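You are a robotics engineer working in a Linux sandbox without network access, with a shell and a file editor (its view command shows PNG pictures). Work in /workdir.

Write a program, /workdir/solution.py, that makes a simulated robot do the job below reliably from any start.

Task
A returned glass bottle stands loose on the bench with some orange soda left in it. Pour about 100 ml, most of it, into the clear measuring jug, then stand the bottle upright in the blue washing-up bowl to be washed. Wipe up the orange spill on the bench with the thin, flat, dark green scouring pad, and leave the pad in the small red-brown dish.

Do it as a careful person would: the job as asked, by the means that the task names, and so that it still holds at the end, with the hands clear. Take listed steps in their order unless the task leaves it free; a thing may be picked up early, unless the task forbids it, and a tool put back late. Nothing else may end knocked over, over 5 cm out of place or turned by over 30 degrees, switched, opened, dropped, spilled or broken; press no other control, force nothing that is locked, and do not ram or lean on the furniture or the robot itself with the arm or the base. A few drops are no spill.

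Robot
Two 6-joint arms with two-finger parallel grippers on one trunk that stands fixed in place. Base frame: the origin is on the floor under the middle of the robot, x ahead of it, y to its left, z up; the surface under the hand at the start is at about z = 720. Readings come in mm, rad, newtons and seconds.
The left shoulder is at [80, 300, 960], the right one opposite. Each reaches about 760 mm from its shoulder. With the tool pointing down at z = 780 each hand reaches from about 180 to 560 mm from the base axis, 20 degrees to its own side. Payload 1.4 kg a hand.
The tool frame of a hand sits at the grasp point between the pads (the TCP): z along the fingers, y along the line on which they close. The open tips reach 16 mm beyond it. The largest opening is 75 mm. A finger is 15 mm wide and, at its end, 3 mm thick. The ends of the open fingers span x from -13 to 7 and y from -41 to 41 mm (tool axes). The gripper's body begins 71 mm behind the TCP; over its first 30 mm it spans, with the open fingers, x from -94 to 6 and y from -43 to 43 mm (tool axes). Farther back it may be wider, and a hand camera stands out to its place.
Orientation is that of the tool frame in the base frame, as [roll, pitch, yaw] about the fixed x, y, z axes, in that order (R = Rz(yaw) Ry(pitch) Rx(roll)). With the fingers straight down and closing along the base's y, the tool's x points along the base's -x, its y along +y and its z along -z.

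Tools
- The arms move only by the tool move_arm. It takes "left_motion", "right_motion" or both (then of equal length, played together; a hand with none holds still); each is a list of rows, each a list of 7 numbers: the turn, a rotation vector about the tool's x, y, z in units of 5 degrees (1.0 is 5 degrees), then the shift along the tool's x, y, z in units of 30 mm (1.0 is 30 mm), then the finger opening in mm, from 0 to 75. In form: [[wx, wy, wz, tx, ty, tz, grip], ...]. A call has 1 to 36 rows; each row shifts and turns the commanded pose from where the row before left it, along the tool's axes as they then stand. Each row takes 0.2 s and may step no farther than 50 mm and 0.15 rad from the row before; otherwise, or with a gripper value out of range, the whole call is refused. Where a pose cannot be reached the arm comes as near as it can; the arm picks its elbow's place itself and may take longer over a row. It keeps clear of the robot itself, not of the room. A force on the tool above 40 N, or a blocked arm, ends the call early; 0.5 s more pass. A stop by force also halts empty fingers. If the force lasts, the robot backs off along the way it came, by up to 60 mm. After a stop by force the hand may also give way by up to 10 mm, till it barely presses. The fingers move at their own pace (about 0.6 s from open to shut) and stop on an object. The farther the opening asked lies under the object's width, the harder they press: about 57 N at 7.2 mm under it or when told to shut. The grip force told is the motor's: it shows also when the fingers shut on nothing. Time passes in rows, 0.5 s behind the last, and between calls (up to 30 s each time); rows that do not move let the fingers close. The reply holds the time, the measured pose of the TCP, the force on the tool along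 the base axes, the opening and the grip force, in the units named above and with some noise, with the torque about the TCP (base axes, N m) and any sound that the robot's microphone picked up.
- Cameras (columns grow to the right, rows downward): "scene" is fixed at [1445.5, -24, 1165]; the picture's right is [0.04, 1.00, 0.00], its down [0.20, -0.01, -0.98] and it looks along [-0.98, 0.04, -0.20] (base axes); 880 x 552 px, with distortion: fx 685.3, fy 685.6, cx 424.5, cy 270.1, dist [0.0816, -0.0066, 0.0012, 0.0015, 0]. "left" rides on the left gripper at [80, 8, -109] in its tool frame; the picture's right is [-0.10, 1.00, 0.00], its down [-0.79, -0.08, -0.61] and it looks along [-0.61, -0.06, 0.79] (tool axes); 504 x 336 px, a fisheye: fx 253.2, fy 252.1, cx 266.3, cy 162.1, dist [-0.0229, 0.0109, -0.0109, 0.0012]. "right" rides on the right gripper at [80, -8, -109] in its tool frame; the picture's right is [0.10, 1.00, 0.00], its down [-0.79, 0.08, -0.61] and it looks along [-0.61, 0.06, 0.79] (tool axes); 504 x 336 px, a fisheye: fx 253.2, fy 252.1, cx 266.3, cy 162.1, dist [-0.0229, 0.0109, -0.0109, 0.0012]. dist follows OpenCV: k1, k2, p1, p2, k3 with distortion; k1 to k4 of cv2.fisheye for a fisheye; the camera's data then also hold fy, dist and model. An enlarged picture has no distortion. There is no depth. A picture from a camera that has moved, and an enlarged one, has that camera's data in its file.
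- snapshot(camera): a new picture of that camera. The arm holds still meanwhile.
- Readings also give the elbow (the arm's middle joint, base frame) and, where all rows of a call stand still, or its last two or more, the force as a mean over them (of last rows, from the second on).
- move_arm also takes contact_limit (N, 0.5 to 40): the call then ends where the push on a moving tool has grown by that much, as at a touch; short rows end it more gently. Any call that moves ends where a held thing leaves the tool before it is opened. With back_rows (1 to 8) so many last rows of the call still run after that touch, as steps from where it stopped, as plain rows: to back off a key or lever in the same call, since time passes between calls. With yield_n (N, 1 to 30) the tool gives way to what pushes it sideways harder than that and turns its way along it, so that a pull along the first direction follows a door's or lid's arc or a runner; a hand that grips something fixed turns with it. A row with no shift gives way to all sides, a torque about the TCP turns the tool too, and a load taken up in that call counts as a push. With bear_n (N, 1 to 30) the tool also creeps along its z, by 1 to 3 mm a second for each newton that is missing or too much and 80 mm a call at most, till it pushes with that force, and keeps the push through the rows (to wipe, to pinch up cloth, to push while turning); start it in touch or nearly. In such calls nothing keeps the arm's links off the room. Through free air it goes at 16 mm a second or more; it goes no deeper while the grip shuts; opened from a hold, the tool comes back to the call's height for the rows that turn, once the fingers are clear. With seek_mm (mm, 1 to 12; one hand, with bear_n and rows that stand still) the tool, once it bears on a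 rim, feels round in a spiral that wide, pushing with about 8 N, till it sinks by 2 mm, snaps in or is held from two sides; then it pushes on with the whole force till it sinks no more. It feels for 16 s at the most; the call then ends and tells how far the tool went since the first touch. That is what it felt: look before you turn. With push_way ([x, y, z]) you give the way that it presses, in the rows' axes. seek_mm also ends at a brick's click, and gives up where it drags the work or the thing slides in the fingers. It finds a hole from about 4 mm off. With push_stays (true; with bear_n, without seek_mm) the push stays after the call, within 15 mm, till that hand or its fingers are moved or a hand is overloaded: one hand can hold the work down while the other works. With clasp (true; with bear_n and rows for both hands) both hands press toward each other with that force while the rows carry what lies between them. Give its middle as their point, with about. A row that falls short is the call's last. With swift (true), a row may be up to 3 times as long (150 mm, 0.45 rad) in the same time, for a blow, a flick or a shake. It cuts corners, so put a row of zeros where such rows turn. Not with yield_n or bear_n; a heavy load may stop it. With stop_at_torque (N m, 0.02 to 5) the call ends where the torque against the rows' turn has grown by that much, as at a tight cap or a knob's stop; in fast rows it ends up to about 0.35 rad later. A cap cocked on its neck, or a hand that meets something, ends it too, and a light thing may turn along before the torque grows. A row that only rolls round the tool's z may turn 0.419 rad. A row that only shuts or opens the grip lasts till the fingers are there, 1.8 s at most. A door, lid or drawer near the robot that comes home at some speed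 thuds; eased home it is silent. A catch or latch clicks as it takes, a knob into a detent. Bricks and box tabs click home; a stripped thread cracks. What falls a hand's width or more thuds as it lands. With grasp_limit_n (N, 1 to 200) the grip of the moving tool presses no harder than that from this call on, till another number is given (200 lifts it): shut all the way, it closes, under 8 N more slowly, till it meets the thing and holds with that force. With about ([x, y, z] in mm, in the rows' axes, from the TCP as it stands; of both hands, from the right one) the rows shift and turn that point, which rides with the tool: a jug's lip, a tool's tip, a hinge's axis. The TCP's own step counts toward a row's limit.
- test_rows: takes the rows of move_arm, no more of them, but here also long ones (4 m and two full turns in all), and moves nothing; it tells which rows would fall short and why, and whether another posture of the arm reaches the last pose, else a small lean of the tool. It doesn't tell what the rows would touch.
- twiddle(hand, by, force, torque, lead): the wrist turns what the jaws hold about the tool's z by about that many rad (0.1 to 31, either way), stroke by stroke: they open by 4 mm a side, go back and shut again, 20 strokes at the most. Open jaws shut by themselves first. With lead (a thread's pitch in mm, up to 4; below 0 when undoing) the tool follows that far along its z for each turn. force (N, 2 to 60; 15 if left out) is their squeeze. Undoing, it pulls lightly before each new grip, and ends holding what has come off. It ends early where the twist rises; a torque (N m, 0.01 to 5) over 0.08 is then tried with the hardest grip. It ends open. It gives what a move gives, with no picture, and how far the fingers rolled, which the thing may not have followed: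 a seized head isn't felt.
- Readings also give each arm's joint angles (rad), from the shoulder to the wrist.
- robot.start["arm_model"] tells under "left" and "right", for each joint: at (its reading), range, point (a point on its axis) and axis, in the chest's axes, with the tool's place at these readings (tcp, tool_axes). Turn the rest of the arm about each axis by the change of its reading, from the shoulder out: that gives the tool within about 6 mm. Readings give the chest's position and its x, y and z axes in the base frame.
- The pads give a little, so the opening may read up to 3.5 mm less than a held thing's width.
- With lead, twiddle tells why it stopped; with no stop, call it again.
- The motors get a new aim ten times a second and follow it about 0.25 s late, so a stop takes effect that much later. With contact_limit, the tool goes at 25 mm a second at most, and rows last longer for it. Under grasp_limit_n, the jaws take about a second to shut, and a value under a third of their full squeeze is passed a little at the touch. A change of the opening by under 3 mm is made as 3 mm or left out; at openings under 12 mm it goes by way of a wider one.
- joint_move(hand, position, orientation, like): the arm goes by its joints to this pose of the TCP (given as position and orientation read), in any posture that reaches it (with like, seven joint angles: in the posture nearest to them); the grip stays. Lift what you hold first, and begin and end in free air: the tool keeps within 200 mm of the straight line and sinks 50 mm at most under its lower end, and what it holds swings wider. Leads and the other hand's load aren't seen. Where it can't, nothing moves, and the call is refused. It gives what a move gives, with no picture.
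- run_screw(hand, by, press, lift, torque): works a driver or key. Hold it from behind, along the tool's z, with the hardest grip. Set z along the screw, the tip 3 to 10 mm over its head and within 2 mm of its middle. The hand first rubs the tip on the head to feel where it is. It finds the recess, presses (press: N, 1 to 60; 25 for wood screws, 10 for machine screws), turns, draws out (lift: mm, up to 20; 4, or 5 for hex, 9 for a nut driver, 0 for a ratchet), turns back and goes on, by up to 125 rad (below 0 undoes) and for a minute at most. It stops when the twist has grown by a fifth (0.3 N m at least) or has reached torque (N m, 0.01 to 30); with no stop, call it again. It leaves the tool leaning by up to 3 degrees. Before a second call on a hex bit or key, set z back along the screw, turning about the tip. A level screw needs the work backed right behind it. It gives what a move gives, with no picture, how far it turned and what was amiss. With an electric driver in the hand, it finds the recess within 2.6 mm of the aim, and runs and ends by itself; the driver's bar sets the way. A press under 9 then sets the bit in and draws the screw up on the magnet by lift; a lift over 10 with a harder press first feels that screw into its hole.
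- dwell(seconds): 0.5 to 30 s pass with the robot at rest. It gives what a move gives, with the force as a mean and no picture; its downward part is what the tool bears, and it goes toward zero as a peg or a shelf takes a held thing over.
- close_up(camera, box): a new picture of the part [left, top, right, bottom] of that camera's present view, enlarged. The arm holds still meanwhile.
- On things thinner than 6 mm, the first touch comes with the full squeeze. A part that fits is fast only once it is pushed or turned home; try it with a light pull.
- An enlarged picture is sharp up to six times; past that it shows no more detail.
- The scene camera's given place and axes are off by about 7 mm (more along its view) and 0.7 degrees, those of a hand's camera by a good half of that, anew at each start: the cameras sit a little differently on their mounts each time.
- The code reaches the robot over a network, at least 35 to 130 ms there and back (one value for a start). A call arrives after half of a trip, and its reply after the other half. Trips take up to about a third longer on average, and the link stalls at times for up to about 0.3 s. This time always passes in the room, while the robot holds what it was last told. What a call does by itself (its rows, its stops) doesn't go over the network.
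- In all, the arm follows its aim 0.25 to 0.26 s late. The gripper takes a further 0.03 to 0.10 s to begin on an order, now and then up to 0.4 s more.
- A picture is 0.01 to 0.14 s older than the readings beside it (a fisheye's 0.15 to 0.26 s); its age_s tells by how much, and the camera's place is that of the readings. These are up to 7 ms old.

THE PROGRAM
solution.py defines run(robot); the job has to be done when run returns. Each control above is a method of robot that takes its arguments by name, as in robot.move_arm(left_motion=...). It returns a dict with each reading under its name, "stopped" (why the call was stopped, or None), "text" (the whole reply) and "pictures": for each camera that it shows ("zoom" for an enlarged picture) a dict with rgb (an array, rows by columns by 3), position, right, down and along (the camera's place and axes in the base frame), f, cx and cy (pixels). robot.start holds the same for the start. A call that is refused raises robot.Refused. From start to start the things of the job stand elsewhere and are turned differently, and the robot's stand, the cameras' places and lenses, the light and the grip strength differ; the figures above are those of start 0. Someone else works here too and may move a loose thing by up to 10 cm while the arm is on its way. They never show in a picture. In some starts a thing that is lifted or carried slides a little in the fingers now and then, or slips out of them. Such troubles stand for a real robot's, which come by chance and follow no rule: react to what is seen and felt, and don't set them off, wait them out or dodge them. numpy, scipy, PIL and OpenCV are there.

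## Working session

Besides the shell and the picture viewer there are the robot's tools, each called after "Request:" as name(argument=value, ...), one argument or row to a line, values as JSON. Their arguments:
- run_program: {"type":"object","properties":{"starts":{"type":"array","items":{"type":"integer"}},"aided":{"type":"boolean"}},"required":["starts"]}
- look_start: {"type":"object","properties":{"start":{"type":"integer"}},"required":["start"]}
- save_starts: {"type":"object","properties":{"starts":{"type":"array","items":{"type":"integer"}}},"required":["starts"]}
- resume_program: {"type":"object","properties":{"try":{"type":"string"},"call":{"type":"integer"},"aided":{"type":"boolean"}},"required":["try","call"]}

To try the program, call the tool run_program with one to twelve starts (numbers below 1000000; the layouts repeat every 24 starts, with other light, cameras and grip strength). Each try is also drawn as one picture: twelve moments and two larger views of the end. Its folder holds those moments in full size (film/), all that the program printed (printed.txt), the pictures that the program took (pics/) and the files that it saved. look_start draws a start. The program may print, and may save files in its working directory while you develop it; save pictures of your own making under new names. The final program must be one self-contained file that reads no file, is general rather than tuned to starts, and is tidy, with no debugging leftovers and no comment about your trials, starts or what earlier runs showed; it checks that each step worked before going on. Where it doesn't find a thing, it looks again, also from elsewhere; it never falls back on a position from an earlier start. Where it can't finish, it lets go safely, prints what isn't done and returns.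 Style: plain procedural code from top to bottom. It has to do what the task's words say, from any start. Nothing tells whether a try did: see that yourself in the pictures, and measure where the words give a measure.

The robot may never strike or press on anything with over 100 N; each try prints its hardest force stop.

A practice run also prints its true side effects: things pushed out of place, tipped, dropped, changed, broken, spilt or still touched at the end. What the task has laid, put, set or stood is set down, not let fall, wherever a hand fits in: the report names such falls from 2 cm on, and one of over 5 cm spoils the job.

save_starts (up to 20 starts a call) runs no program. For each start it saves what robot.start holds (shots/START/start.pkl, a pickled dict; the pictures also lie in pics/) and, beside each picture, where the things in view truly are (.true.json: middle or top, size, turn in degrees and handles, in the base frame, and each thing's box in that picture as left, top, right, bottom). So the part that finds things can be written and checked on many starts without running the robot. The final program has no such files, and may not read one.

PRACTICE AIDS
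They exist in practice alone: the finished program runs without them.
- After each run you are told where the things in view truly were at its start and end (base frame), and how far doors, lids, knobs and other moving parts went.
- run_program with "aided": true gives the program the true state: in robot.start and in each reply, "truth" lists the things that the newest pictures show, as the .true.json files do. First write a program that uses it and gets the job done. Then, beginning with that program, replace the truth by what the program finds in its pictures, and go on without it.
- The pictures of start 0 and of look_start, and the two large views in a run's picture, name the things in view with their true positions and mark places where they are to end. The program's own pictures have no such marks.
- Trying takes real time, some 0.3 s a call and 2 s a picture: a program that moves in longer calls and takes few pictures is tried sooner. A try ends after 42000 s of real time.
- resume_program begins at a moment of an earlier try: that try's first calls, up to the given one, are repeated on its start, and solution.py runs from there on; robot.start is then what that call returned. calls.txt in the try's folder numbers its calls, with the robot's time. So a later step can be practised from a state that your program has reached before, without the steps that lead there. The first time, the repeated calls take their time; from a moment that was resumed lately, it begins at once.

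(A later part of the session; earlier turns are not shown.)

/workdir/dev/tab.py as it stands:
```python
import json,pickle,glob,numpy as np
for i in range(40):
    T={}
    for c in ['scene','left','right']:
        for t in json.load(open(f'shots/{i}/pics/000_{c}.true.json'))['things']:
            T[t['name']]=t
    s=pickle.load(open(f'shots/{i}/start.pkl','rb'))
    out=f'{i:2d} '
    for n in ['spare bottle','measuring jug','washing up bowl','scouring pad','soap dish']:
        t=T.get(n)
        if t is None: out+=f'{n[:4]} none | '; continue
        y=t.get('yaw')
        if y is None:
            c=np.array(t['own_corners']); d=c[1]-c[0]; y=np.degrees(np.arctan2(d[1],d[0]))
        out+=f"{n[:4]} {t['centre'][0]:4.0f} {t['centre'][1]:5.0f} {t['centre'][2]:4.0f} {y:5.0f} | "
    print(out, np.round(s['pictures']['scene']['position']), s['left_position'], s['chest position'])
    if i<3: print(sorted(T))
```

View /workdir/dev/m.png

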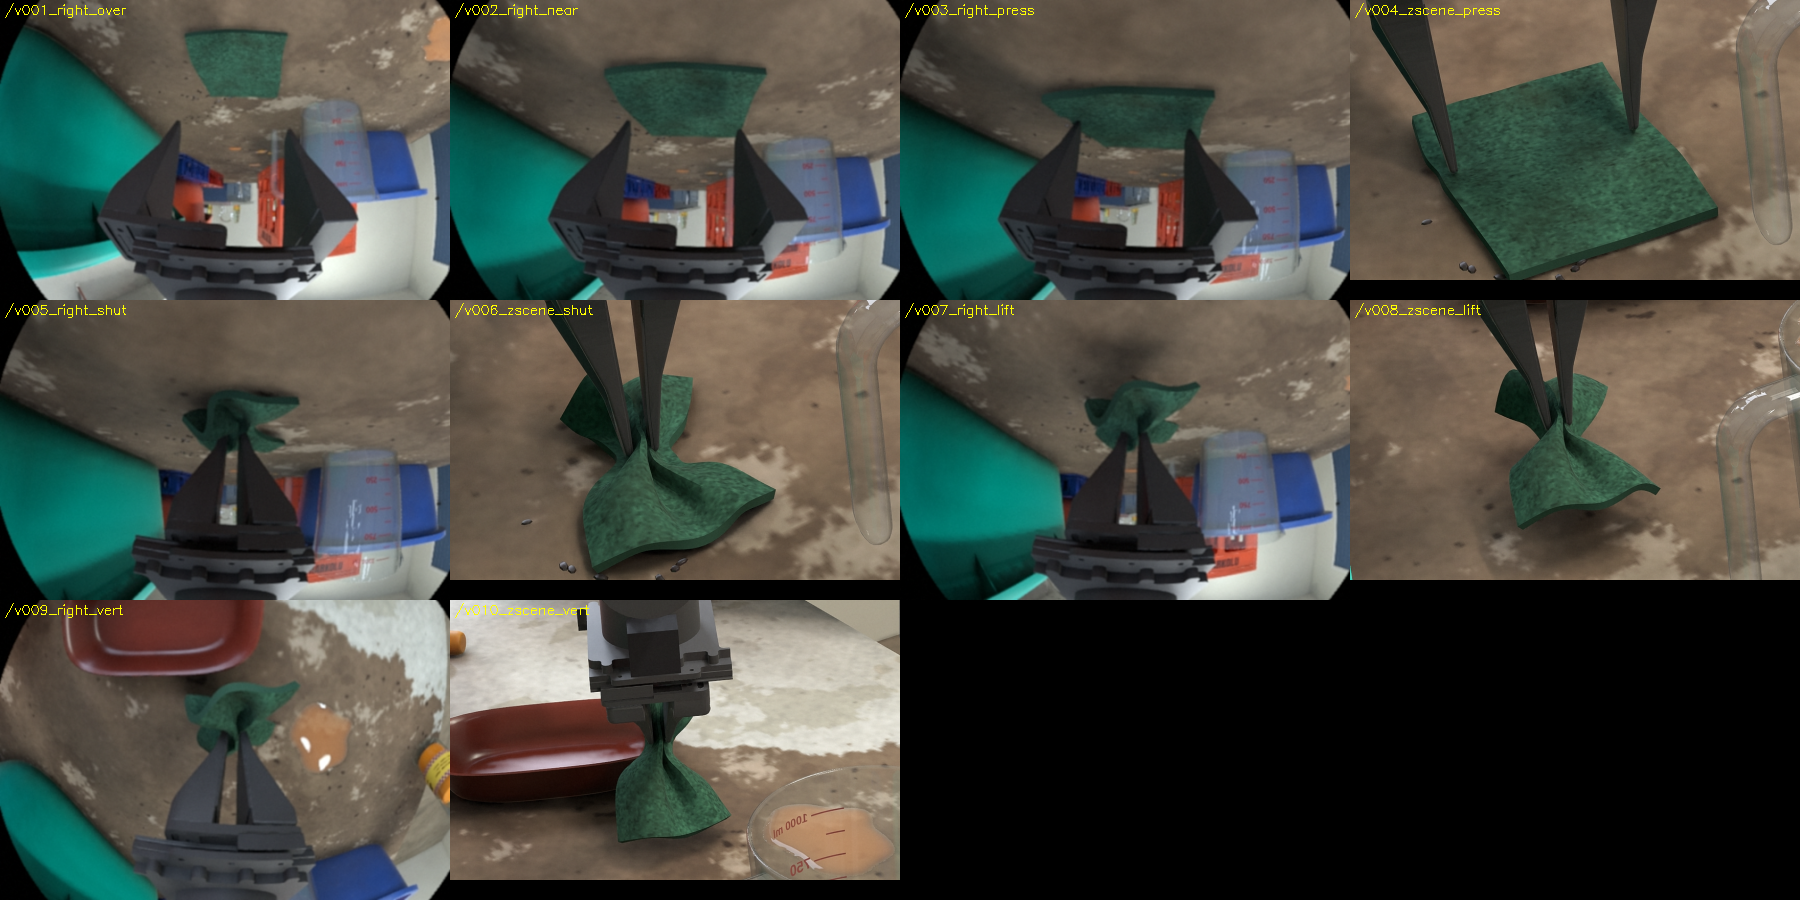

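```bash
cd /workdir; ls; cat src/head.py src/arm.py src/camera.py src/devtools.py
```

```text
__pycache__
dev
exp.sh
last.sh
pics
runs
shots
solution.py
src
start0
import cv2
import numpy as np
from scipy.optimize import least_squares
from scipy.spatial.transform import Rotation

UP = np.array([0.0, 0.0, 1.0])
JOINTS = [0, 1, 3, 4, 5, 6]
STIFFNESS = np.array([80, 80, 80, 10, 10, 10.0])
TRIM_LIMIT = np.array([0.02, 0.05, 0.05, 0.07, 0.04, 0.04])
ELBOW_STRAIGHT = 0.3
OPEN = 75.0
state = {}

# ---------------------------------------------------------------- arm model

def turn(vector):
    """Rotation matrix of a rotation vector."""
    return cv2.Rodrigues(np.asarray(vector, float))[0]


def turn_between(first, second):
    """Rotation vector (base axes) that takes one orientation to another."""
    return Rotation.from_matrix(second @ first.T).as_rotvec()


def heading(degrees):
    return np.array([np.cos(np.radians(degrees)), np.sin(np.radians(degrees)), 0.0])


def at_height(point, z):
    return np.array([point[0], point[1], z], float)


def pointing(azimuth, pitch):
    """Tool orientation: fingers along this azimuth, pitched down, closing level."""
    along = heading(azimuth) * np.cos(np.radians(pitch)) - UP * np.sin(np.radians(pitch))
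    across = heading(azimuth + 90)
    return np.column_stack([np.cross(across, along), across, along])


def bearing(hand, point):
    """Azimuth of a point as seen from the arm's first joint."""
    foot = state[hand]["model"]["point"][0]
    return np.degrees(np.arctan2(point[1] - foot[1], point[0] - foot[0]))


def forward(hand, q):
    """Tool orientation, position and Jacobian at these joint angles."""
    model = state[hand]["model"]
    R, shift = np.eye(3), np.zeros(3)
    axes, points = [], []
    for axis, point, angle in zip(model["axis"], model["point"], q - model["at"]):
        axes.append(R @ axis)
        points.append(R @ point + shift)
        step = turn(axis * angle)
        shift = shift + R @ (point - step @ point)
        R = R @ step
    p = R @ model["tcp"] + shift
    axes = np.array(axes)
    return R @ model["tool"], p, np.vstack([np.cross(axes, p - np.array(points)).T, axes.T])


def inverse(hand, R, p, q):
    """Joint angles near q for a pose, and by how many mm they miss it."""
    low, high = state[hand]["model"]["range"].T
    weight = np.array([1, 1, 1, 300, 300, 300.0])
    for _ in range(40):
        R_now, p_now, jacobian = forward(hand, q)
        miss = np.r_[p - p_now, turn_between(R_now, R)] * weight
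        if np.linalg.norm(miss) < 0.02:
            break
        A = jacobian * weight[:, None]
        step = np.linalg.solve(A.T @ A + 40 * np.eye(6), A.T @ miss)
        A = A * ~(((q <= low) & (step < 0)) | ((q >= high) & (step > 0)))
        step = np.linalg.solve(A.T @ A + 40 * np.eye(6), A.T @ miss)
        q = np.clip(q + step * min(1, 0.3 / (np.abs(step).max() + 1e-9)), low, high)
        if np.abs(step).max() < 1e-5:
            break
    return q, np.linalg.norm(miss)


def read_pose(hand):
    reply = state["reply"]
    R = Rotation.from_euler("xyz", reply[hand + "_orientation"]).as_matrix()
    return R, np.array(reply[hand + "_position"], float)


def read_joints(hand):
    return np.array(state["reply"][hand + "_joint angles"])[JOINTS]


def opening(hand):
    return state["reply"][hand + "_grip_width"]


def set_up(robot):
    state.clear()
    state.update(robot=robot, reply=robot.start)
    chest = np.array(robot.start["chest position"])
    for hand in ("left", "right"):
        given = robot.start["arm_model"][hand]
        model = {key: np.array(given[key], float)[JOINTS] for key in ("at", "range", "point", "axis")}
        model["axis"] /= np.linalg.norm(model["axis"], axis=1, keepdims=True)
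        model["point"] += chest
        model["tcp"] = given["tcp"] + chest
        model["tool"] = Rotation.from_matrix(np.array(given["tool_axes"]).T).as_matrix()
        model["range"][2, 0] = ELBOW_STRAIGHT
        R, p = read_pose(hand)
        state[hand] = dict(model=model, sent=(R, p), goal=(R, p), grip=OPEN, force=np.zeros(3),
                           force_at=np.zeros(3), trim=np.zeros(6), lens=robot.start["pictures"][hand])
        lens = state[hand]["lens"]
        state[hand]["mount"] = (R.T @ np.column_stack([lens["right"], lens["down"], lens["along"]]),
                                R.T @ (lens["position"] - p))


# ------------------------------------------------------------------- moving

def command_for(hand, R, p, force, q):
    """The pose to command so that the soft arm, under this outer force, rests at (R, p)."""
    arm = state[hand]
    q, _ = inverse(hand, R, p, q)
    R_model, p_model, jacobian = forward(hand, q)
    torque = jacobian.T @ np.r_[force, np.cross(R @ arm["force_at"], force)] / 1000
    low, high = arm["model"]["range"].T
    R_sent, p_sent, _ = forward(hand, np.clip(q - torque / STIFFNESS + arm["trim"], low, high))
    return R_sent, p_sent, q


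def move(hand, poses, step=25.0, swing=0.1, grip=None, force=None, ramp=0, rest=0, **options):
    """Go through the poses in straight lines.

    force is the outer force on the tool (a load's weight, the bench's push) that the arm is to
    bear; a change of it is spread over the first ramp rows, or else over the whole way.
    Returns why the move was stopped, or None.
    """
    arm = state[hand]
    arm["grip"] = arm["grip"] if grip is None else grip
    R0, p0 = arm["goal"]
    path = [(R0, p0)] * ramp
    for R1, p1 in poses:
        spin = turn_between(R0, R1)
        count = int(max(1, np.ceil(np.linalg.norm(p1 - p0) / step), np.ceil(np.linalg.norm(spin) / swing)))
        path += [(turn(spin * k / count) @ R0, p0 + (p1 - p0) * k / count) for k in range(1, count + 1)]
        R0, p0 = R1, p1
    before = arm["force"]
    arm["force"] = before if force is None else np.asarray(force, float)
    q, rows, sent = read_joints(hand), [], []
    R0, p0 = arm["sent"]
    for k, (R, p) in enumerate(path):
        share = min(1, (k + 1) / (ramp or len(path)))
        R1, p1, q = command_for(hand, R, p, before + share * (arm["force"] - before), q)
        spin, shift = turn_between(R0, R1), p1 - p0
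        count = int(max(1, np.ceil(np.linalg.norm(shift) / 45), np.ceil(np.linalg.norm(spin) / 0.14)))
        for _ in range(count):
            rows.append([*np.degrees(R0.T @ spin / count) / 5, *(R0.T @ shift / count / 30), arm["grip"]])
            R0, p0 = turn(spin / count) @ R0, p0 + shift / count
            sent.append((R0, p0))
    rows += [[0, 0, 0, 0, 0, 0, arm["grip"]]] * rest
    sent += [(R0, p0)] * rest
    arm["goal"] = path[-1] if path else arm["goal"]
    for k in range(0, len(rows), 36):
        batch = [[float(value) for value in row] for row in rows[k:k + 36]]
        reply = state["reply"] = state["robot"].move_arm(**{hand + "_motion": batch}, **options)
        arm["sent"] = sent[k + len(batch) - 1]
        log_move(hand, reply)  # DEV
        if reply["stopped"]:
            arm["goal"], arm["trim"] = read_pose(hand), np.zeros(6)
            arm["sent"] = command_for(hand, *arm["goal"], np.minimum(arm["force"], 0), read_joints(hand))[:2]
            return reply["stopped"]
    return None


def settle(hand, within=2.5, tries=3):
    """Take up what the joints' friction leaves between the goal and the reading."""
    arm = state[hand]
    for _ in range(tries):
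        R, p = read_pose(hand)
        R_goal, p_goal = arm["goal"]
        miss = np.r_[p_goal - p, turn_between(R, R_goal)]
        if np.linalg.norm(miss[:3]) < within and np.linalg.norm(miss[3:]) < within / 200:
            return
        q = read_joints(hand)
        R_model, p_model, _ = forward(hand, q)
        wanted, _ = inverse(hand, turn(miss[3:]) @ R_model, p_model + miss[:3], q)
        arm["trim"] = np.clip(arm["trim"] + wanted - q, -TRIM_LIMIT, TRIM_LIMIT)
        move(hand, [arm["goal"]], rest=1)

# ------------------------------------------------------------------ cameras

def project(picture, points):
    """Pixels of points given in the base frame."""
    d = np.asarray(points, float) - picture["position"]
    x, y, z = d @ picture["right"], d @ picture["down"], d @ picture["along"]
    if picture.get("model") == "fisheye":
        radius = np.hypot(x, y) + 1e-9
        angle = np.arctan2(radius, z)
        scale = angle * np.polyval([*picture["dist"][::-1], 1], np.minimum(angle, 1.3) ** 2) / radius
    else:
        scale = 1 / np.maximum(z, 1e-3)
    return np.stack([picture["f"] * x * scale + picture["cx"],
                     picture.get("fy", picture["f"]) * y * scale + picture["cy"]], -1)


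def rays(picture, pixels):
    """Unit directions in the base frame of these pixels."""
    pixels = np.asarray(pixels, float)
    x = (pixels[..., 0] - picture["cx"]) / picture["f"]
    y = (pixels[..., 1] - picture["cy"]) / picture.get("fy", picture["f"])
    z = np.ones_like(x)
    if picture.get("model") == "fisheye":
        radius = angle = np.hypot(x, y) + 1e-9
        for _ in range(6):
            angle = radius / np.polyval([*picture["dist"][::-1], 1], np.minimum(angle, 1.3) ** 2)
        x, y, z = x * np.sin(angle) / radius, y * np.sin(angle) / radius, np.cos(angle)
    d = x[..., None] * picture["right"] + y[..., None] * picture["down"] + z[..., None] * picture["along"]
    return d / np.linalg.norm(d, axis=-1, keepdims=True)


def on_level(picture, pixels, z):
    """Where the rays of these pixels meet the level plane at height z."""
    d = rays(picture, pixels)
    reach = (z - picture["position"][2]) / np.minimum(d[..., 2], -1e-3)
    return picture["position"] + reach[..., None] * d


def camera_at(hand, R, p):
    """The data of a hand's camera when the tool has this pose."""
    axes, offset = state[hand]["mount"]
    right, down, along = (R @ axes).T
    return {**state[hand]["lens"], "position": p + R @ offset, "right": right, "down": down, "along": along}

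import pickle, sys
np.set_printoptions(precision=2,suppress=True,linewidth=190)
_D={'n':0,'log':[]}
def dlog(*a):
    with open('dev.txt','a') as f: print(*a,file=f)
def tr(name,r=None):
    for t in (r or state['reply']).get('truth',[]):
        if t['name']==name: return t
def brief(t):
    if t is None: return ''
    return f"{t['centre']} tilt {t.get('tilt')} yaw {t.get('yaw')} {t.get('own_corners','')} {t.get('lies_open','')}"
def log_move(hand,r):
    R,p=read_pose(hand); Rg,pg=state[hand]['goal']
    extra=[l[:220] for l in r['text'].split('\n') if not any(l.startswith(a) for a in ('left_','right_','time','chest','left joints','right joints','truth'))]
    dq=read_joints(hand)-inverse(hand,*state[hand]['sent'],read_joints(hand))[0]
    f=lambda v,n=0:' '.join(f'{x:.{n}f}' for x in v)
    extra=[e for e in extra if not e.startswith('stops so far')]
    dlog(f"t={r['time']} {hand[0]} p={f(p)} err={f(p-pg)} / {f(np.degrees(turn_between(Rg,R)),1)} j4={dq[3]:.3f} q3={read_joints(hand)[2]:.2f} F={f(r[hand+'_ft_force'])} w={r[hand+'_grip_width']}",extra or '',brief(tr(_D.get('watch','spare bottle'),r)))
def keep(r,name):
    _D['n']+=1
    pickle.dump({**state['reply'],**r},open(f"v{_D['n']:03d}_{name}.pkl",'wb'))
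    dlog(f"   pic v{_D['n']:03d}_{name}")
    return r
def snap(cam,name=''): return keep(state['robot'].snapshot(camera=cam),cam+name)
def zoom(cam,box,name=''): return keep(state['robot'].close_up(camera=cam,box=[int(b) for b in box]),'z'+cam+name)
def truth(name): return tr(name,state['robot'].start)
def jug_axis(t):
    a=np.radians(t['yaw']); return np.r_[np.array(t['centre'][:2])-26.5*np.array([np.cos(a),np.sin(a)]),720.]
def zoom_at(cam,P,half,name=''):
    u,v=project(camera_at(cam,*read_pose(cam)),P)
    u=np.clip(u,half,504-half); v=np.clip(v,half,336-half)
    return zoom(cam,[u-half,v-half,u+half,v+half],name)
def zoom_scene(P,half,name=''):
    u,v=project(state['scene'],P)
    u=np.clip(u,half*1.6,880-half*1.6); v=np.clip(v,half,552-half)
    return zoom('scene',[u-half*1.6,v-half,u+half*1.6,v+half],name)
```

```bash
cd /workdir; cat dev/e4.py; cat dev/e5.py; cat exp.sh last.sh dev/mont.py; ls runs
```

```text
def run(robot):
    import time
    set_up(robot); state['scene']=robot.start['pictures']['scene']
    b=np.array(truth('spare bottle')['centre']); j=jug_axis(truth('measuring jug'))
    az=bearing('left',b); phi=22; hg=92
    G=at_height(b,720+hg); R=pointing(az,phi)
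    zoom_scene(at_height(b,834),85,'_before')
    move('left',[(pointing(0,90),np.array([380,300,950.])),(pointing(az,40),G-70*heading(az)+120*UP),(pointing(az,25),G-55*heading(az)+50*UP)])
    move('left',[(R,G)],step=12); settle('left')
    move('left',[],grip=0,rest=4)
    snap('left','_before'); zoom('left',[140,0,340,200],'_before')
    move('left',[(R,G+100*UP),(pointing(az,30),G+190*UP)],step=15,force=[0,0,-5.4],ramp=5)
    a2=45; O=j-170*heading(a2)+50*UP
    move('right',[(pointing(0,90),np.array([400,-300,920.])),(pointing(a2,45),O+100*UP),(pointing(a2,42),O)]); settle('right')
    snap('right','_before'); zoom_at('right',j+15*UP,55,'_before')
    pa=0; h=228-hg
    def pour(th,mouth):
        T=turn(heading(pa)*np.radians(th)); return T@pointing(pa,phi), mouth-h*T@UP
    M=j+232*UP
    R1,p1=pour(80,M)
    move('left',[(pour(30,M)[0],at_height(p1-110*heading(0),1010)),(pour(65,M)[0],at_height(p1-50*heading(0),980)),(pour(76,M)[0],at_height(p1,945)),(R1,p1)],step=15,swing=0.06); settle('left')
    snap('right','_80'); snap('left','_80'); zoom_scene(j+130*UP,120,'_80')
    for th in range(81,100):
        R,p=state['left']['goal']; ax=p+R@[-43,0,0]; T=turn(R[:,2]*np.radians(1))
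        move('left',[(T@R,ax+T@(p-ax))],rest=4)
        dlog('th',th,time.time()%10000)
        snap('left',f'_{th}'); zoom_at('right',j+15*UP,55,f'_{th}')
        if th%4==0: zoom_scene(j+130*UP,120,f'_{th}')
    move('left',[(R1,p1)],swing=0.06)
    move('left',[(pour(65,M)[0],at_height(p1-50*heading(0),980)),(pour(30,M)[0],at_height(p1-110*heading(0),1010)),(pointing(az,phi),G+150*UP)],step=15,swing=0.06,force=[0,0,-4.4],rest=10)
    snap('left','_after'); zoom('left',[140,0,340,200],'_after'); zoom_at('right',j+15*UP,55,'_after')
    zoom_scene(at_height(b,834+150),85,'_after'); zoom_scene(j+60*UP,70,'_after')
def run(robot):
    import time
    set_up(robot); state['scene']=robot.start['pictures']['scene']; _D['watch']='scouring pad'
    t=truth('scouring pad'); P=np.array(t['centre']); P[2]=720
    az=30; R=pointing(az,48)
    move('right',[(pointing(0,90),np.array([420,-280,900.])),(R,P+110*UP-60*heading(az))]); snap('right','_over')
    move('right',[(R,P+45*UP-15*heading(az))]); settle('right'); snap('right','_near')
    move('right',[(R,P+18*UP-6*heading(az))],step=6,rest=2)
    move('right',[],force=[0,0,6],ramp=4,rest=2); snap('right','_press'); zoom_scene(P,50,'_press')
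    move('right',[],grip=0,rest=5); snap('right','_shut'); zoom_scene(P,50,'_shut')
    move('right',[(R,P+80*UP-40*heading(az))],force=[0,0,0],ramp=3,step=10,rest=2); snap('right','_lift'); zoom_scene(P+50*UP,60,'_lift')
    Q=np.array([480,-160,800.]); 
    move('right',[(pointing(20,88),Q)],rest=3); snap('right','_vert'); zoom_scene(Q-20*UP,60,'_vert')
#!/bin/bash
# build an experiment: exp.sh file.py
cd /workdir; cat src/head.py src/devtools.py src/arm.py src/camera.py "$@" > solution.py; python3 -m py_compile solution.py
#!/bin/bash
# show dev log of the newest run (or given dir), shortened
d=${1:-$(ls -d /workdir/runs/* | sort -V | tail -1)}; echo $d
grep -v "pic v" $d/dev.txt | sed -E 's/ gf=[0-9.]+//; s/ +/ /g' | cut -c1-${2:-260}
import sys,pickle,glob,cv2,numpy as np,os
def load(f):
    if f.endswith('.pkl'):
        r=pickle.load(open(f,'rb')); p=list(r['pictures'].values())[0] if 'pictures' in r else r
        return np.ascontiguousarray(p['rgb'][...,::-1])
    return cv2.imread(f)
def mont(ims,names=None,cols=3,w=504,out='/workdir/dev/m.png'):
    rows=[]
    ims=[cv2.resize(i,(w,int(i.shape[0]*w/i.shape[1])),interpolation=cv2.INTER_AREA if i.shape[1]>w else cv2.INTER_CUBIC) for i in ims]
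    if names:
        for i,n in zip(ims,names): cv2.putText(i,n,(4,14),0,0.45,(0,255,255),1)
    for k in range(0,len(ims),cols):
        rr=ims[k:k+cols]; h=max(i.shape[0] for i in rr)
        row=np.zeros((h,w*cols,3),np.uint8)
        for n,i in enumerate(rr): row[:i.shape[0],n*w:n*w+w]=i
        rows.append(row)
    cv2.imwrite(out,np.vstack(rows))
if __name__=='__main__':
    cols,w=int(sys.argv[1]),int(sys.argv[2]); fs=sys.argv[3:]
    mont([load(f) for f in fs],[os.path.basename(os.path.dirname(f))[-10:]+'/'+os.path.basename(f)[:-4] for f in fs],cols,w)
003_start21
004_start21
005_start21
006_start21
007_start21
008_start1
009_start21
010_start21
011_start21
012_start21
013_start21
014_start21
```

```bash
cd /workdir; python3 dev/tab.py | head -60; ls runs/014_start21 runs/013_start21 | head -120
```

```text
 0 spar  519   163  834   -36 | meas  675   -39  792   -45 | wash  771   205  795   -45 | scou  654  -210  723  -143 | soap  460  -299  735   141 |  [1446.  -24. 1165.] [397.6, 303.0, 885.7] [0.0, 0.0, 959.9]
['clean bottle', 'clean bottle crate', 'marble opener', 'measuring jug', 'scouring pad', 'soap dish', 'spare bottle', 'washing up bowl']
 1 spar  474   231  834   -23 | meas  710    67  792   -45 | wash  806   311  795   -45 | scou  689  -104  723  -143 | soap  409  -170  735    61 |  [1403.  267. 1332.] [305.7, 298.8, 884.5] [-0.1, -0.0, 959.9]
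['clean bottle', 'clean bottle crate', 'marble opener', 'measuring jug', 'scouring pad', 'soap dish', 'spare bottle', 'washing up bowl']
 2 spar  494   117  834  -132 | meas  676   -73  792    43 | wash  806   170  795   -45 | scou  689  -245  723  -143 | soap  408  -301  735   146 |  [1126.  654. 1312.] [397.3, 300.4, 884.8] [-0.0, -0.2, 959.9]
['clean bottle', 'clean bottle crate', 'marble opener', 'measuring jug', 'scouring pad', 'soap dish', 'spare bottle', 'washing up bowl']
 3 spar  401    91  834    43 | meas  591   -40  792   148 | wash  771   205  795   -45 | scou  654  -210  723  -143 | soap  470  -327  735    93 |  [1764.  353. 1380.] [397.6, 297.8, 885.2] [0.1, 0.1, 960.0]
 4 spar  544   131  834    78 | meas  617   -28  792    41 | wash  771   205  795   -45 | scou  654  -210  723  -143 | soap  404  -296  735    38 |  [1440.   43. 1152.] [397.0, 299.4, 884.7] [-0.1, -0.1, 960.0]
 5 spar  438   140  834    35 | meas  615   -25  792   133 | wash  771   205  795   -45 | scou  654  -210  723  -143 | soap  337  -232  735    -7 |  [1350.  -98. 1324.] [397.6, 299.6, 885.2] [0.1, 0.0, 959.8]
 6 spar  542    50  834  -151 | meas  675   -39  792   -45 | wash  771   205  795   -45 | scou  654  -210  723  -143 | soap  432  -340  735    -2 |  [1462.  -24. 1275.] [397.5, 299.5, 884.9] [-0.0, 0.0, 960.2]
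 7 spar  481   165  834    82 | meas  662     3  792   135 | wash  806   240  795   -45 | scou  689  -175  723  -143 | soap  460  -249  735  -168 |  [1446.  127. 1294.] [398.0, 297.1, 885.1] [-0.0, 0.0, 959.9]
 8 spar  474   156  834  -161 | meas  710    -3  792   -45 | wash  806   240  795   -45 | scou  689  -175  723  -143 | soap  471  -253  735   104 |  [1427.  196. 1335.] [397.6, 299.8, 885.3] [0.0, -0.1, 960.1]
 9 spar  552   125  834  -159 | meas  627   -19  792  -136 | wash  771   205  795   -45 | scou  654  -210  723  -143 | soap  443  -346  735    -3 |  [1405.  228. 1372.] [397.8, 300.1, 884.3] [-0.0, -0.0, 960.1]
10 spar  513   159  834  -176 | meas  710    -3  792   -45 | wash  806   240  795   -45 | scou  689  -175  723  -143 | soap  542  -290  735  -119 |  [1803.  136. 1452.] [394.0, 297.4, 890.3] [-0.0, -0.0, 960.1]
11 spar  575   128  834   149 | meas  673    -8  792  -135 | wash  806   240  795   -45 | scou  689  -175  723  -143 | soap  509  -320  735    58 |  [1498.   69. 1269.] [397.2, 299.6, 884.9] [0.0, 0.1, 960.1]
12 spar  477   124  834    48 | meas  620   -31  792  -116 | wash  771   205  795   -45 | scou  654  -210  723  -143 | soap  358  -291  735   -53 |  [1405.  106. 1244.] [397.6, 301.5, 884.8] [0.1, -0.1, 960.0]
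13 spar  503   153  834  -135 | meas  628   -23  792   134 | wash  771   205  795   -45 | scou  654  -210  723  -143 | soap  426  -297  735   134 |  [1390.  -83. 1266.] [398.2, 302.9, 885.2] [-0.1, -0.1, 960.0]
14 spar  572   119  834   150 | meas  665   -11  792  -129 | wash  806   240  795   -45 | scou  689  -175  723  -143 | soap  445  -231  735   158 |  [1443.  -15. 1239.] [397.8, 300.0, 886.0] [-0.0, -0.1, 959.9]
15 spar  536    51  834    57 | meas  675   -39  792   -45 | wash  771   205  795   -45 | scou  654  -210  723  -143 | soap  318  -239  735   -63 |  [ 235. 1267. 1229.] [397.9, 302.5, 884.9] [-0.1, -0.0, 960.1]
16 spar  557   100  834    10 | meas  627   -40  792    46 | wash  771   205  795   -45 | scou  654  -210  723  -143 | soap  442  -310  735   129 |  [1425.  -32. 1250.] [394.3, 302.8, 887.1] [-0.1, 0.0, 959.9]
17 spar  462    29  834   106 | meas  675   -39  792   -45 | wash  771   205  795   -45 | scou  654  -210  723  -143 | soap  430  -362  735   -65 |  [1485.   -8. 1183.] [396.8, 300.7, 886.0] [0.2, -0.1, 960.3]
18 spar  518    73  834   -25 | meas  710    -3  792   -45 | wash  806   240  795   -45 | scou  689  -175  723  -143 | soap  395  -210  735   -55 |  [1761.   32. 1406.] [397.2, 298.5, 885.6] [0.1, -0.0, 960.1]
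19 spar  538   190  834  -144 | meas  710    67  792   -45 | wash  806   311  795   -45 | scou  689  -104  723  -143 | soap  415  -177  735   145 |  [1470.  244. 1220.] [396.7, 302.7, 884.5] [-0.2, -0.2, 960.1]
20 spar  525   128  834   117 | meas  710   -74  792   -45 | wash  806   170  795   -45 | scou  689  -245  723  -143 | soap  408  -302  735   111 |  [1412.  -35. 1324.] [396.0, 298.1, 885.1] [-0.1, 0.0, 959.9]
21 spar  424   119  834    91 | meas  710    -3  792   -45 | wash  806   240  795   -45 | scou  689  -175  723  -143 | soap  426  -258  735   109 |  [1425.  132. 1310.] [397.4, 297.5, 886.1] [-0.1, 0.1, 959.9]
22 spar  474    26  834   143 | meas  618   -31  792   139 | wash  771   205  795   -45 | scou  654  -210  723  -143 | soap  490  -269  735   135 |  [1414.   -2. 1272.] [398.2, 301.4, 885.5] [-0.1, 0.1, 960.0]
23 spar  563   -18  834   -52 | meas  710   -74  792   -45 | wash  806   170  795   -45 | scou  689  -245  723  -143 | soap  356  -267  735   138 |  [1393. -170. 1273.] [397.7, 300.6, 884.6] [-0.2, 0.1, 960.0]
24 spar  519   163  834   -36 | meas  675   -39  792   -45 | wash  771   205  795   -45 | scou  654  -210  723  -143 | soap  460  -299  735   141 |  [1407.  205. 1262.] [397.7, 300.3, 885.9] [0.1, -0.1, 960.0]
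25 spar  474   231  834   -23 | meas  710    67  792   -45 | wash  806   311  795   -45 | scou  689  -104  723  -143 | soap  409  -170  735    61 |  [1781.  274. 1310.] [305.2, 302.1, 885.5] [-0.1, 0.0, 959.9]
26 spar  494   117  834  -132 | meas  676   -73  792    43 | wash  806   170  795   -45 | scou  689  -245  723  -143 | soap  408  -301  735   146 |  [1007.  728. 1352.] [397.5, 299.8, 885.0] [0.0, -0.1, 960.0]
27 spar  401    91  834    43 | meas  591   -40  792   148 | wash  771   205  795   -45 | scou  654  -210  723  -143 | soap  470  -327  735    93 |  [1463.  -81. 1271.] [397.4, 299.5, 885.2] [-0.1, 0.0, 960.0]
28 spar  544   131  834    78 | meas  617   -28  792    41 | wash  771   205  795   -45 | scou  654  -210  723  -143 | soap  404  -296  735    38 |  [1432.   80. 1183.] [396.9, 303.1, 884.9] [-0.1, -0.0, 959.9]
29 spar  438   140  834    35 | meas  615   -25  792   133 | wash  771   205  795   -45 | scou  654  -210  723  -143 | soap  337  -232  735    -7 |  [1398.  -73. 1182.] [397.8, 302.9, 885.0] [-0.0, 0.1, 960.0]
30 spar  542    50  834  -151 | meas  675   -39  792   -45 | wash  771   205  795   -45 | scou  654  -210  723  -143 | soap  432  -340  735    -2 |  [ 137. 1692. 1246.] [397.7, 297.5, 884.4] [0.1, 0.3, 960.2]
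31 spar  481   165  834    82 | meas  662     3  792   135 | wash  806   240  795   -45 | scou  689  -175  723  -143 | soap  460  -249  735  -168 |  [1184.  694. 1335.] [397.9, 297.0, 885.3] [-0.0, -0.1, 960.1]
32 spar  474   156  834  -161 | meas  710    -3  792   -45 | wash  806   240  795   -45 | scou  689  -175  723  -143 | soap  471  -253  735   104 |  [1792.  129. 1371.] [397.7, 297.4, 884.8] [-0.1, 0.0, 960.0]
33 spar  552   125  834  -159 | meas  627   -19  792  -136 | wash  771   205  795   -45 | scou  654  -210  723  -143 | soap  443  -346  735    -3 |  [1437.  -72. 1347.] [398.2, 303.4, 885.3] [-0.1, -0.0, 960.0]
34 spar  513   159  834  -176 | meas  710    -3  792   -45 | wash  806   240  795   -45 | scou  689  -175  723  -143 | soap  542  -290  735  -119 |  [1474.   70. 1338.] [394.3, 299.1, 890.2] [0.0, -0.0, 959.9]
35 spar  575   128  834   149 | meas  673    -8  792  -135 | wash  806   240  795   -45 | scou  689  -175  723  -143 | soap  509  -320  735    58 |  [1474.  -16. 1333.] [397.5, 297.5, 884.9] [0.0, -0.1, 959.9]
36 spar  477   124  834    48 | meas  620   -31  792  -116 | wash  771   205  795   -45 | scou  654  -210  723  -143 | soap  358  -291  735   -53 |  [1367.  232. 1296.] [398.2, 303.2, 885.4] [-0.2, 0.0, 960.0]
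37 spar  503   153  834  -135 | meas  628   -23  792   134 | wash  771   205  795   -45 | scou  654  -210  723  -143 | soap  426  -297  735   134 |  [ -72. -672. 1135.] [398.4, 302.3, 885.4] [0.1, 0.1, 959.9]
38 spar  572   119  834   150 | meas  665   -11  792  -129 | wash  806   240  795   -45 | scou  689  -175  723  -143 | soap  445  -231  735   158 |  [1405.  -18. 1344.] [397.6, 298.0, 885.3] [-0.2, -0.1, 960.0]
39 spar  536    51  834    57 | meas  675   -39  792   -45 | wash  771   205  795   -45 | scou  654  -210  723  -143 | soap  318  -239  735   -63 |  [1437.   93. 1120.] [397.9, 300.0, 884.2] [-0.0, -0.2, 960.0]
runs/013_start21:
calls.txt
dev.txt
film
film.png
pics
printed.txt
solution.py
v001_zscene_before.pkl
v002_left_before.pkl
v003_zleft_before.pkl
v004_right_before.pkl
v005_zright_before.pkl
v006_right_80.pkl
v007_left_80.pkl
v008_zscene_80.pkl
v009_left_81.pkl
v010_zright_81.pkl
v011_left_82.pkl
v012_zright_82.pkl
v013_left_83.pkl
v014_zright_83.pkl
v015_left_84.pkl
v016_zright_84.pkl
v017_zscene_84.pkl
v018_left_85.pkl
v019_zright_85.pkl
v020_left_86.pkl
v021_zright_86.pkl
v022_left_87.pkl
v023_zright_87.pkl
v024_left_88.pkl
v025_zright_88.pkl
v026_zscene_88.pkl
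v027_left_89.pkl
v028_zright_89.pkl
v029_left_90.pkl
v030_zright_90.pkl
v031_left_91.pkl
v032_zright_91.pkl
v033_left_92.pkl
v034_zright_92.pkl
v035_zscene_92.pkl
v036_left_93.pkl
v037_zright_93.pkl
v038_left_94.pkl
v039_zright_94.pkl
v040_left_95.pkl
v041_zright_95.pkl
v042_left_96.pkl
v043_zright_96.pkl
v044_zscene_96.pkl
v045_left_97.pkl
v046_zright_97.pkl
v047_left_98.pkl
v048_zright_98.pkl
v049_left_99.pkl
v050_zright_99.pkl
v051_left_after.pkl
v052_zleft_after.pkl
v053_zright_after.pkl
v054_zscene_after.pkl
v055_zscene_after.pkl

runs/014_start21:
calls.txt
dev.txt
film
film.png
pics
printed.txt
solution.py
v001_right_over.pkl
v002_right_near.pkl
v003_right_press.pkl
v004_zscene_press.pkl
v005_right_shut.pkl
v006_zscene_shut.pkl
v007_right_lift.pkl
v008_zscene_lift.pkl
v009_right_vert.pkl
v010_zscene_vert.pkl
```

```bash
cd /workdir; python3 dev/mont.py 3 504 shots/21/pics/*left.png shots/21/pics/*right.png shots/21/pics/*scene.png shots/5/pics/*left.png shots/5/pics/*right.png shots/5/pics/*scene.png shots/10/pics/*left.png shots/10/pics/*right.png shots/10/pics/*scene.png
```

```text
(no output)
```

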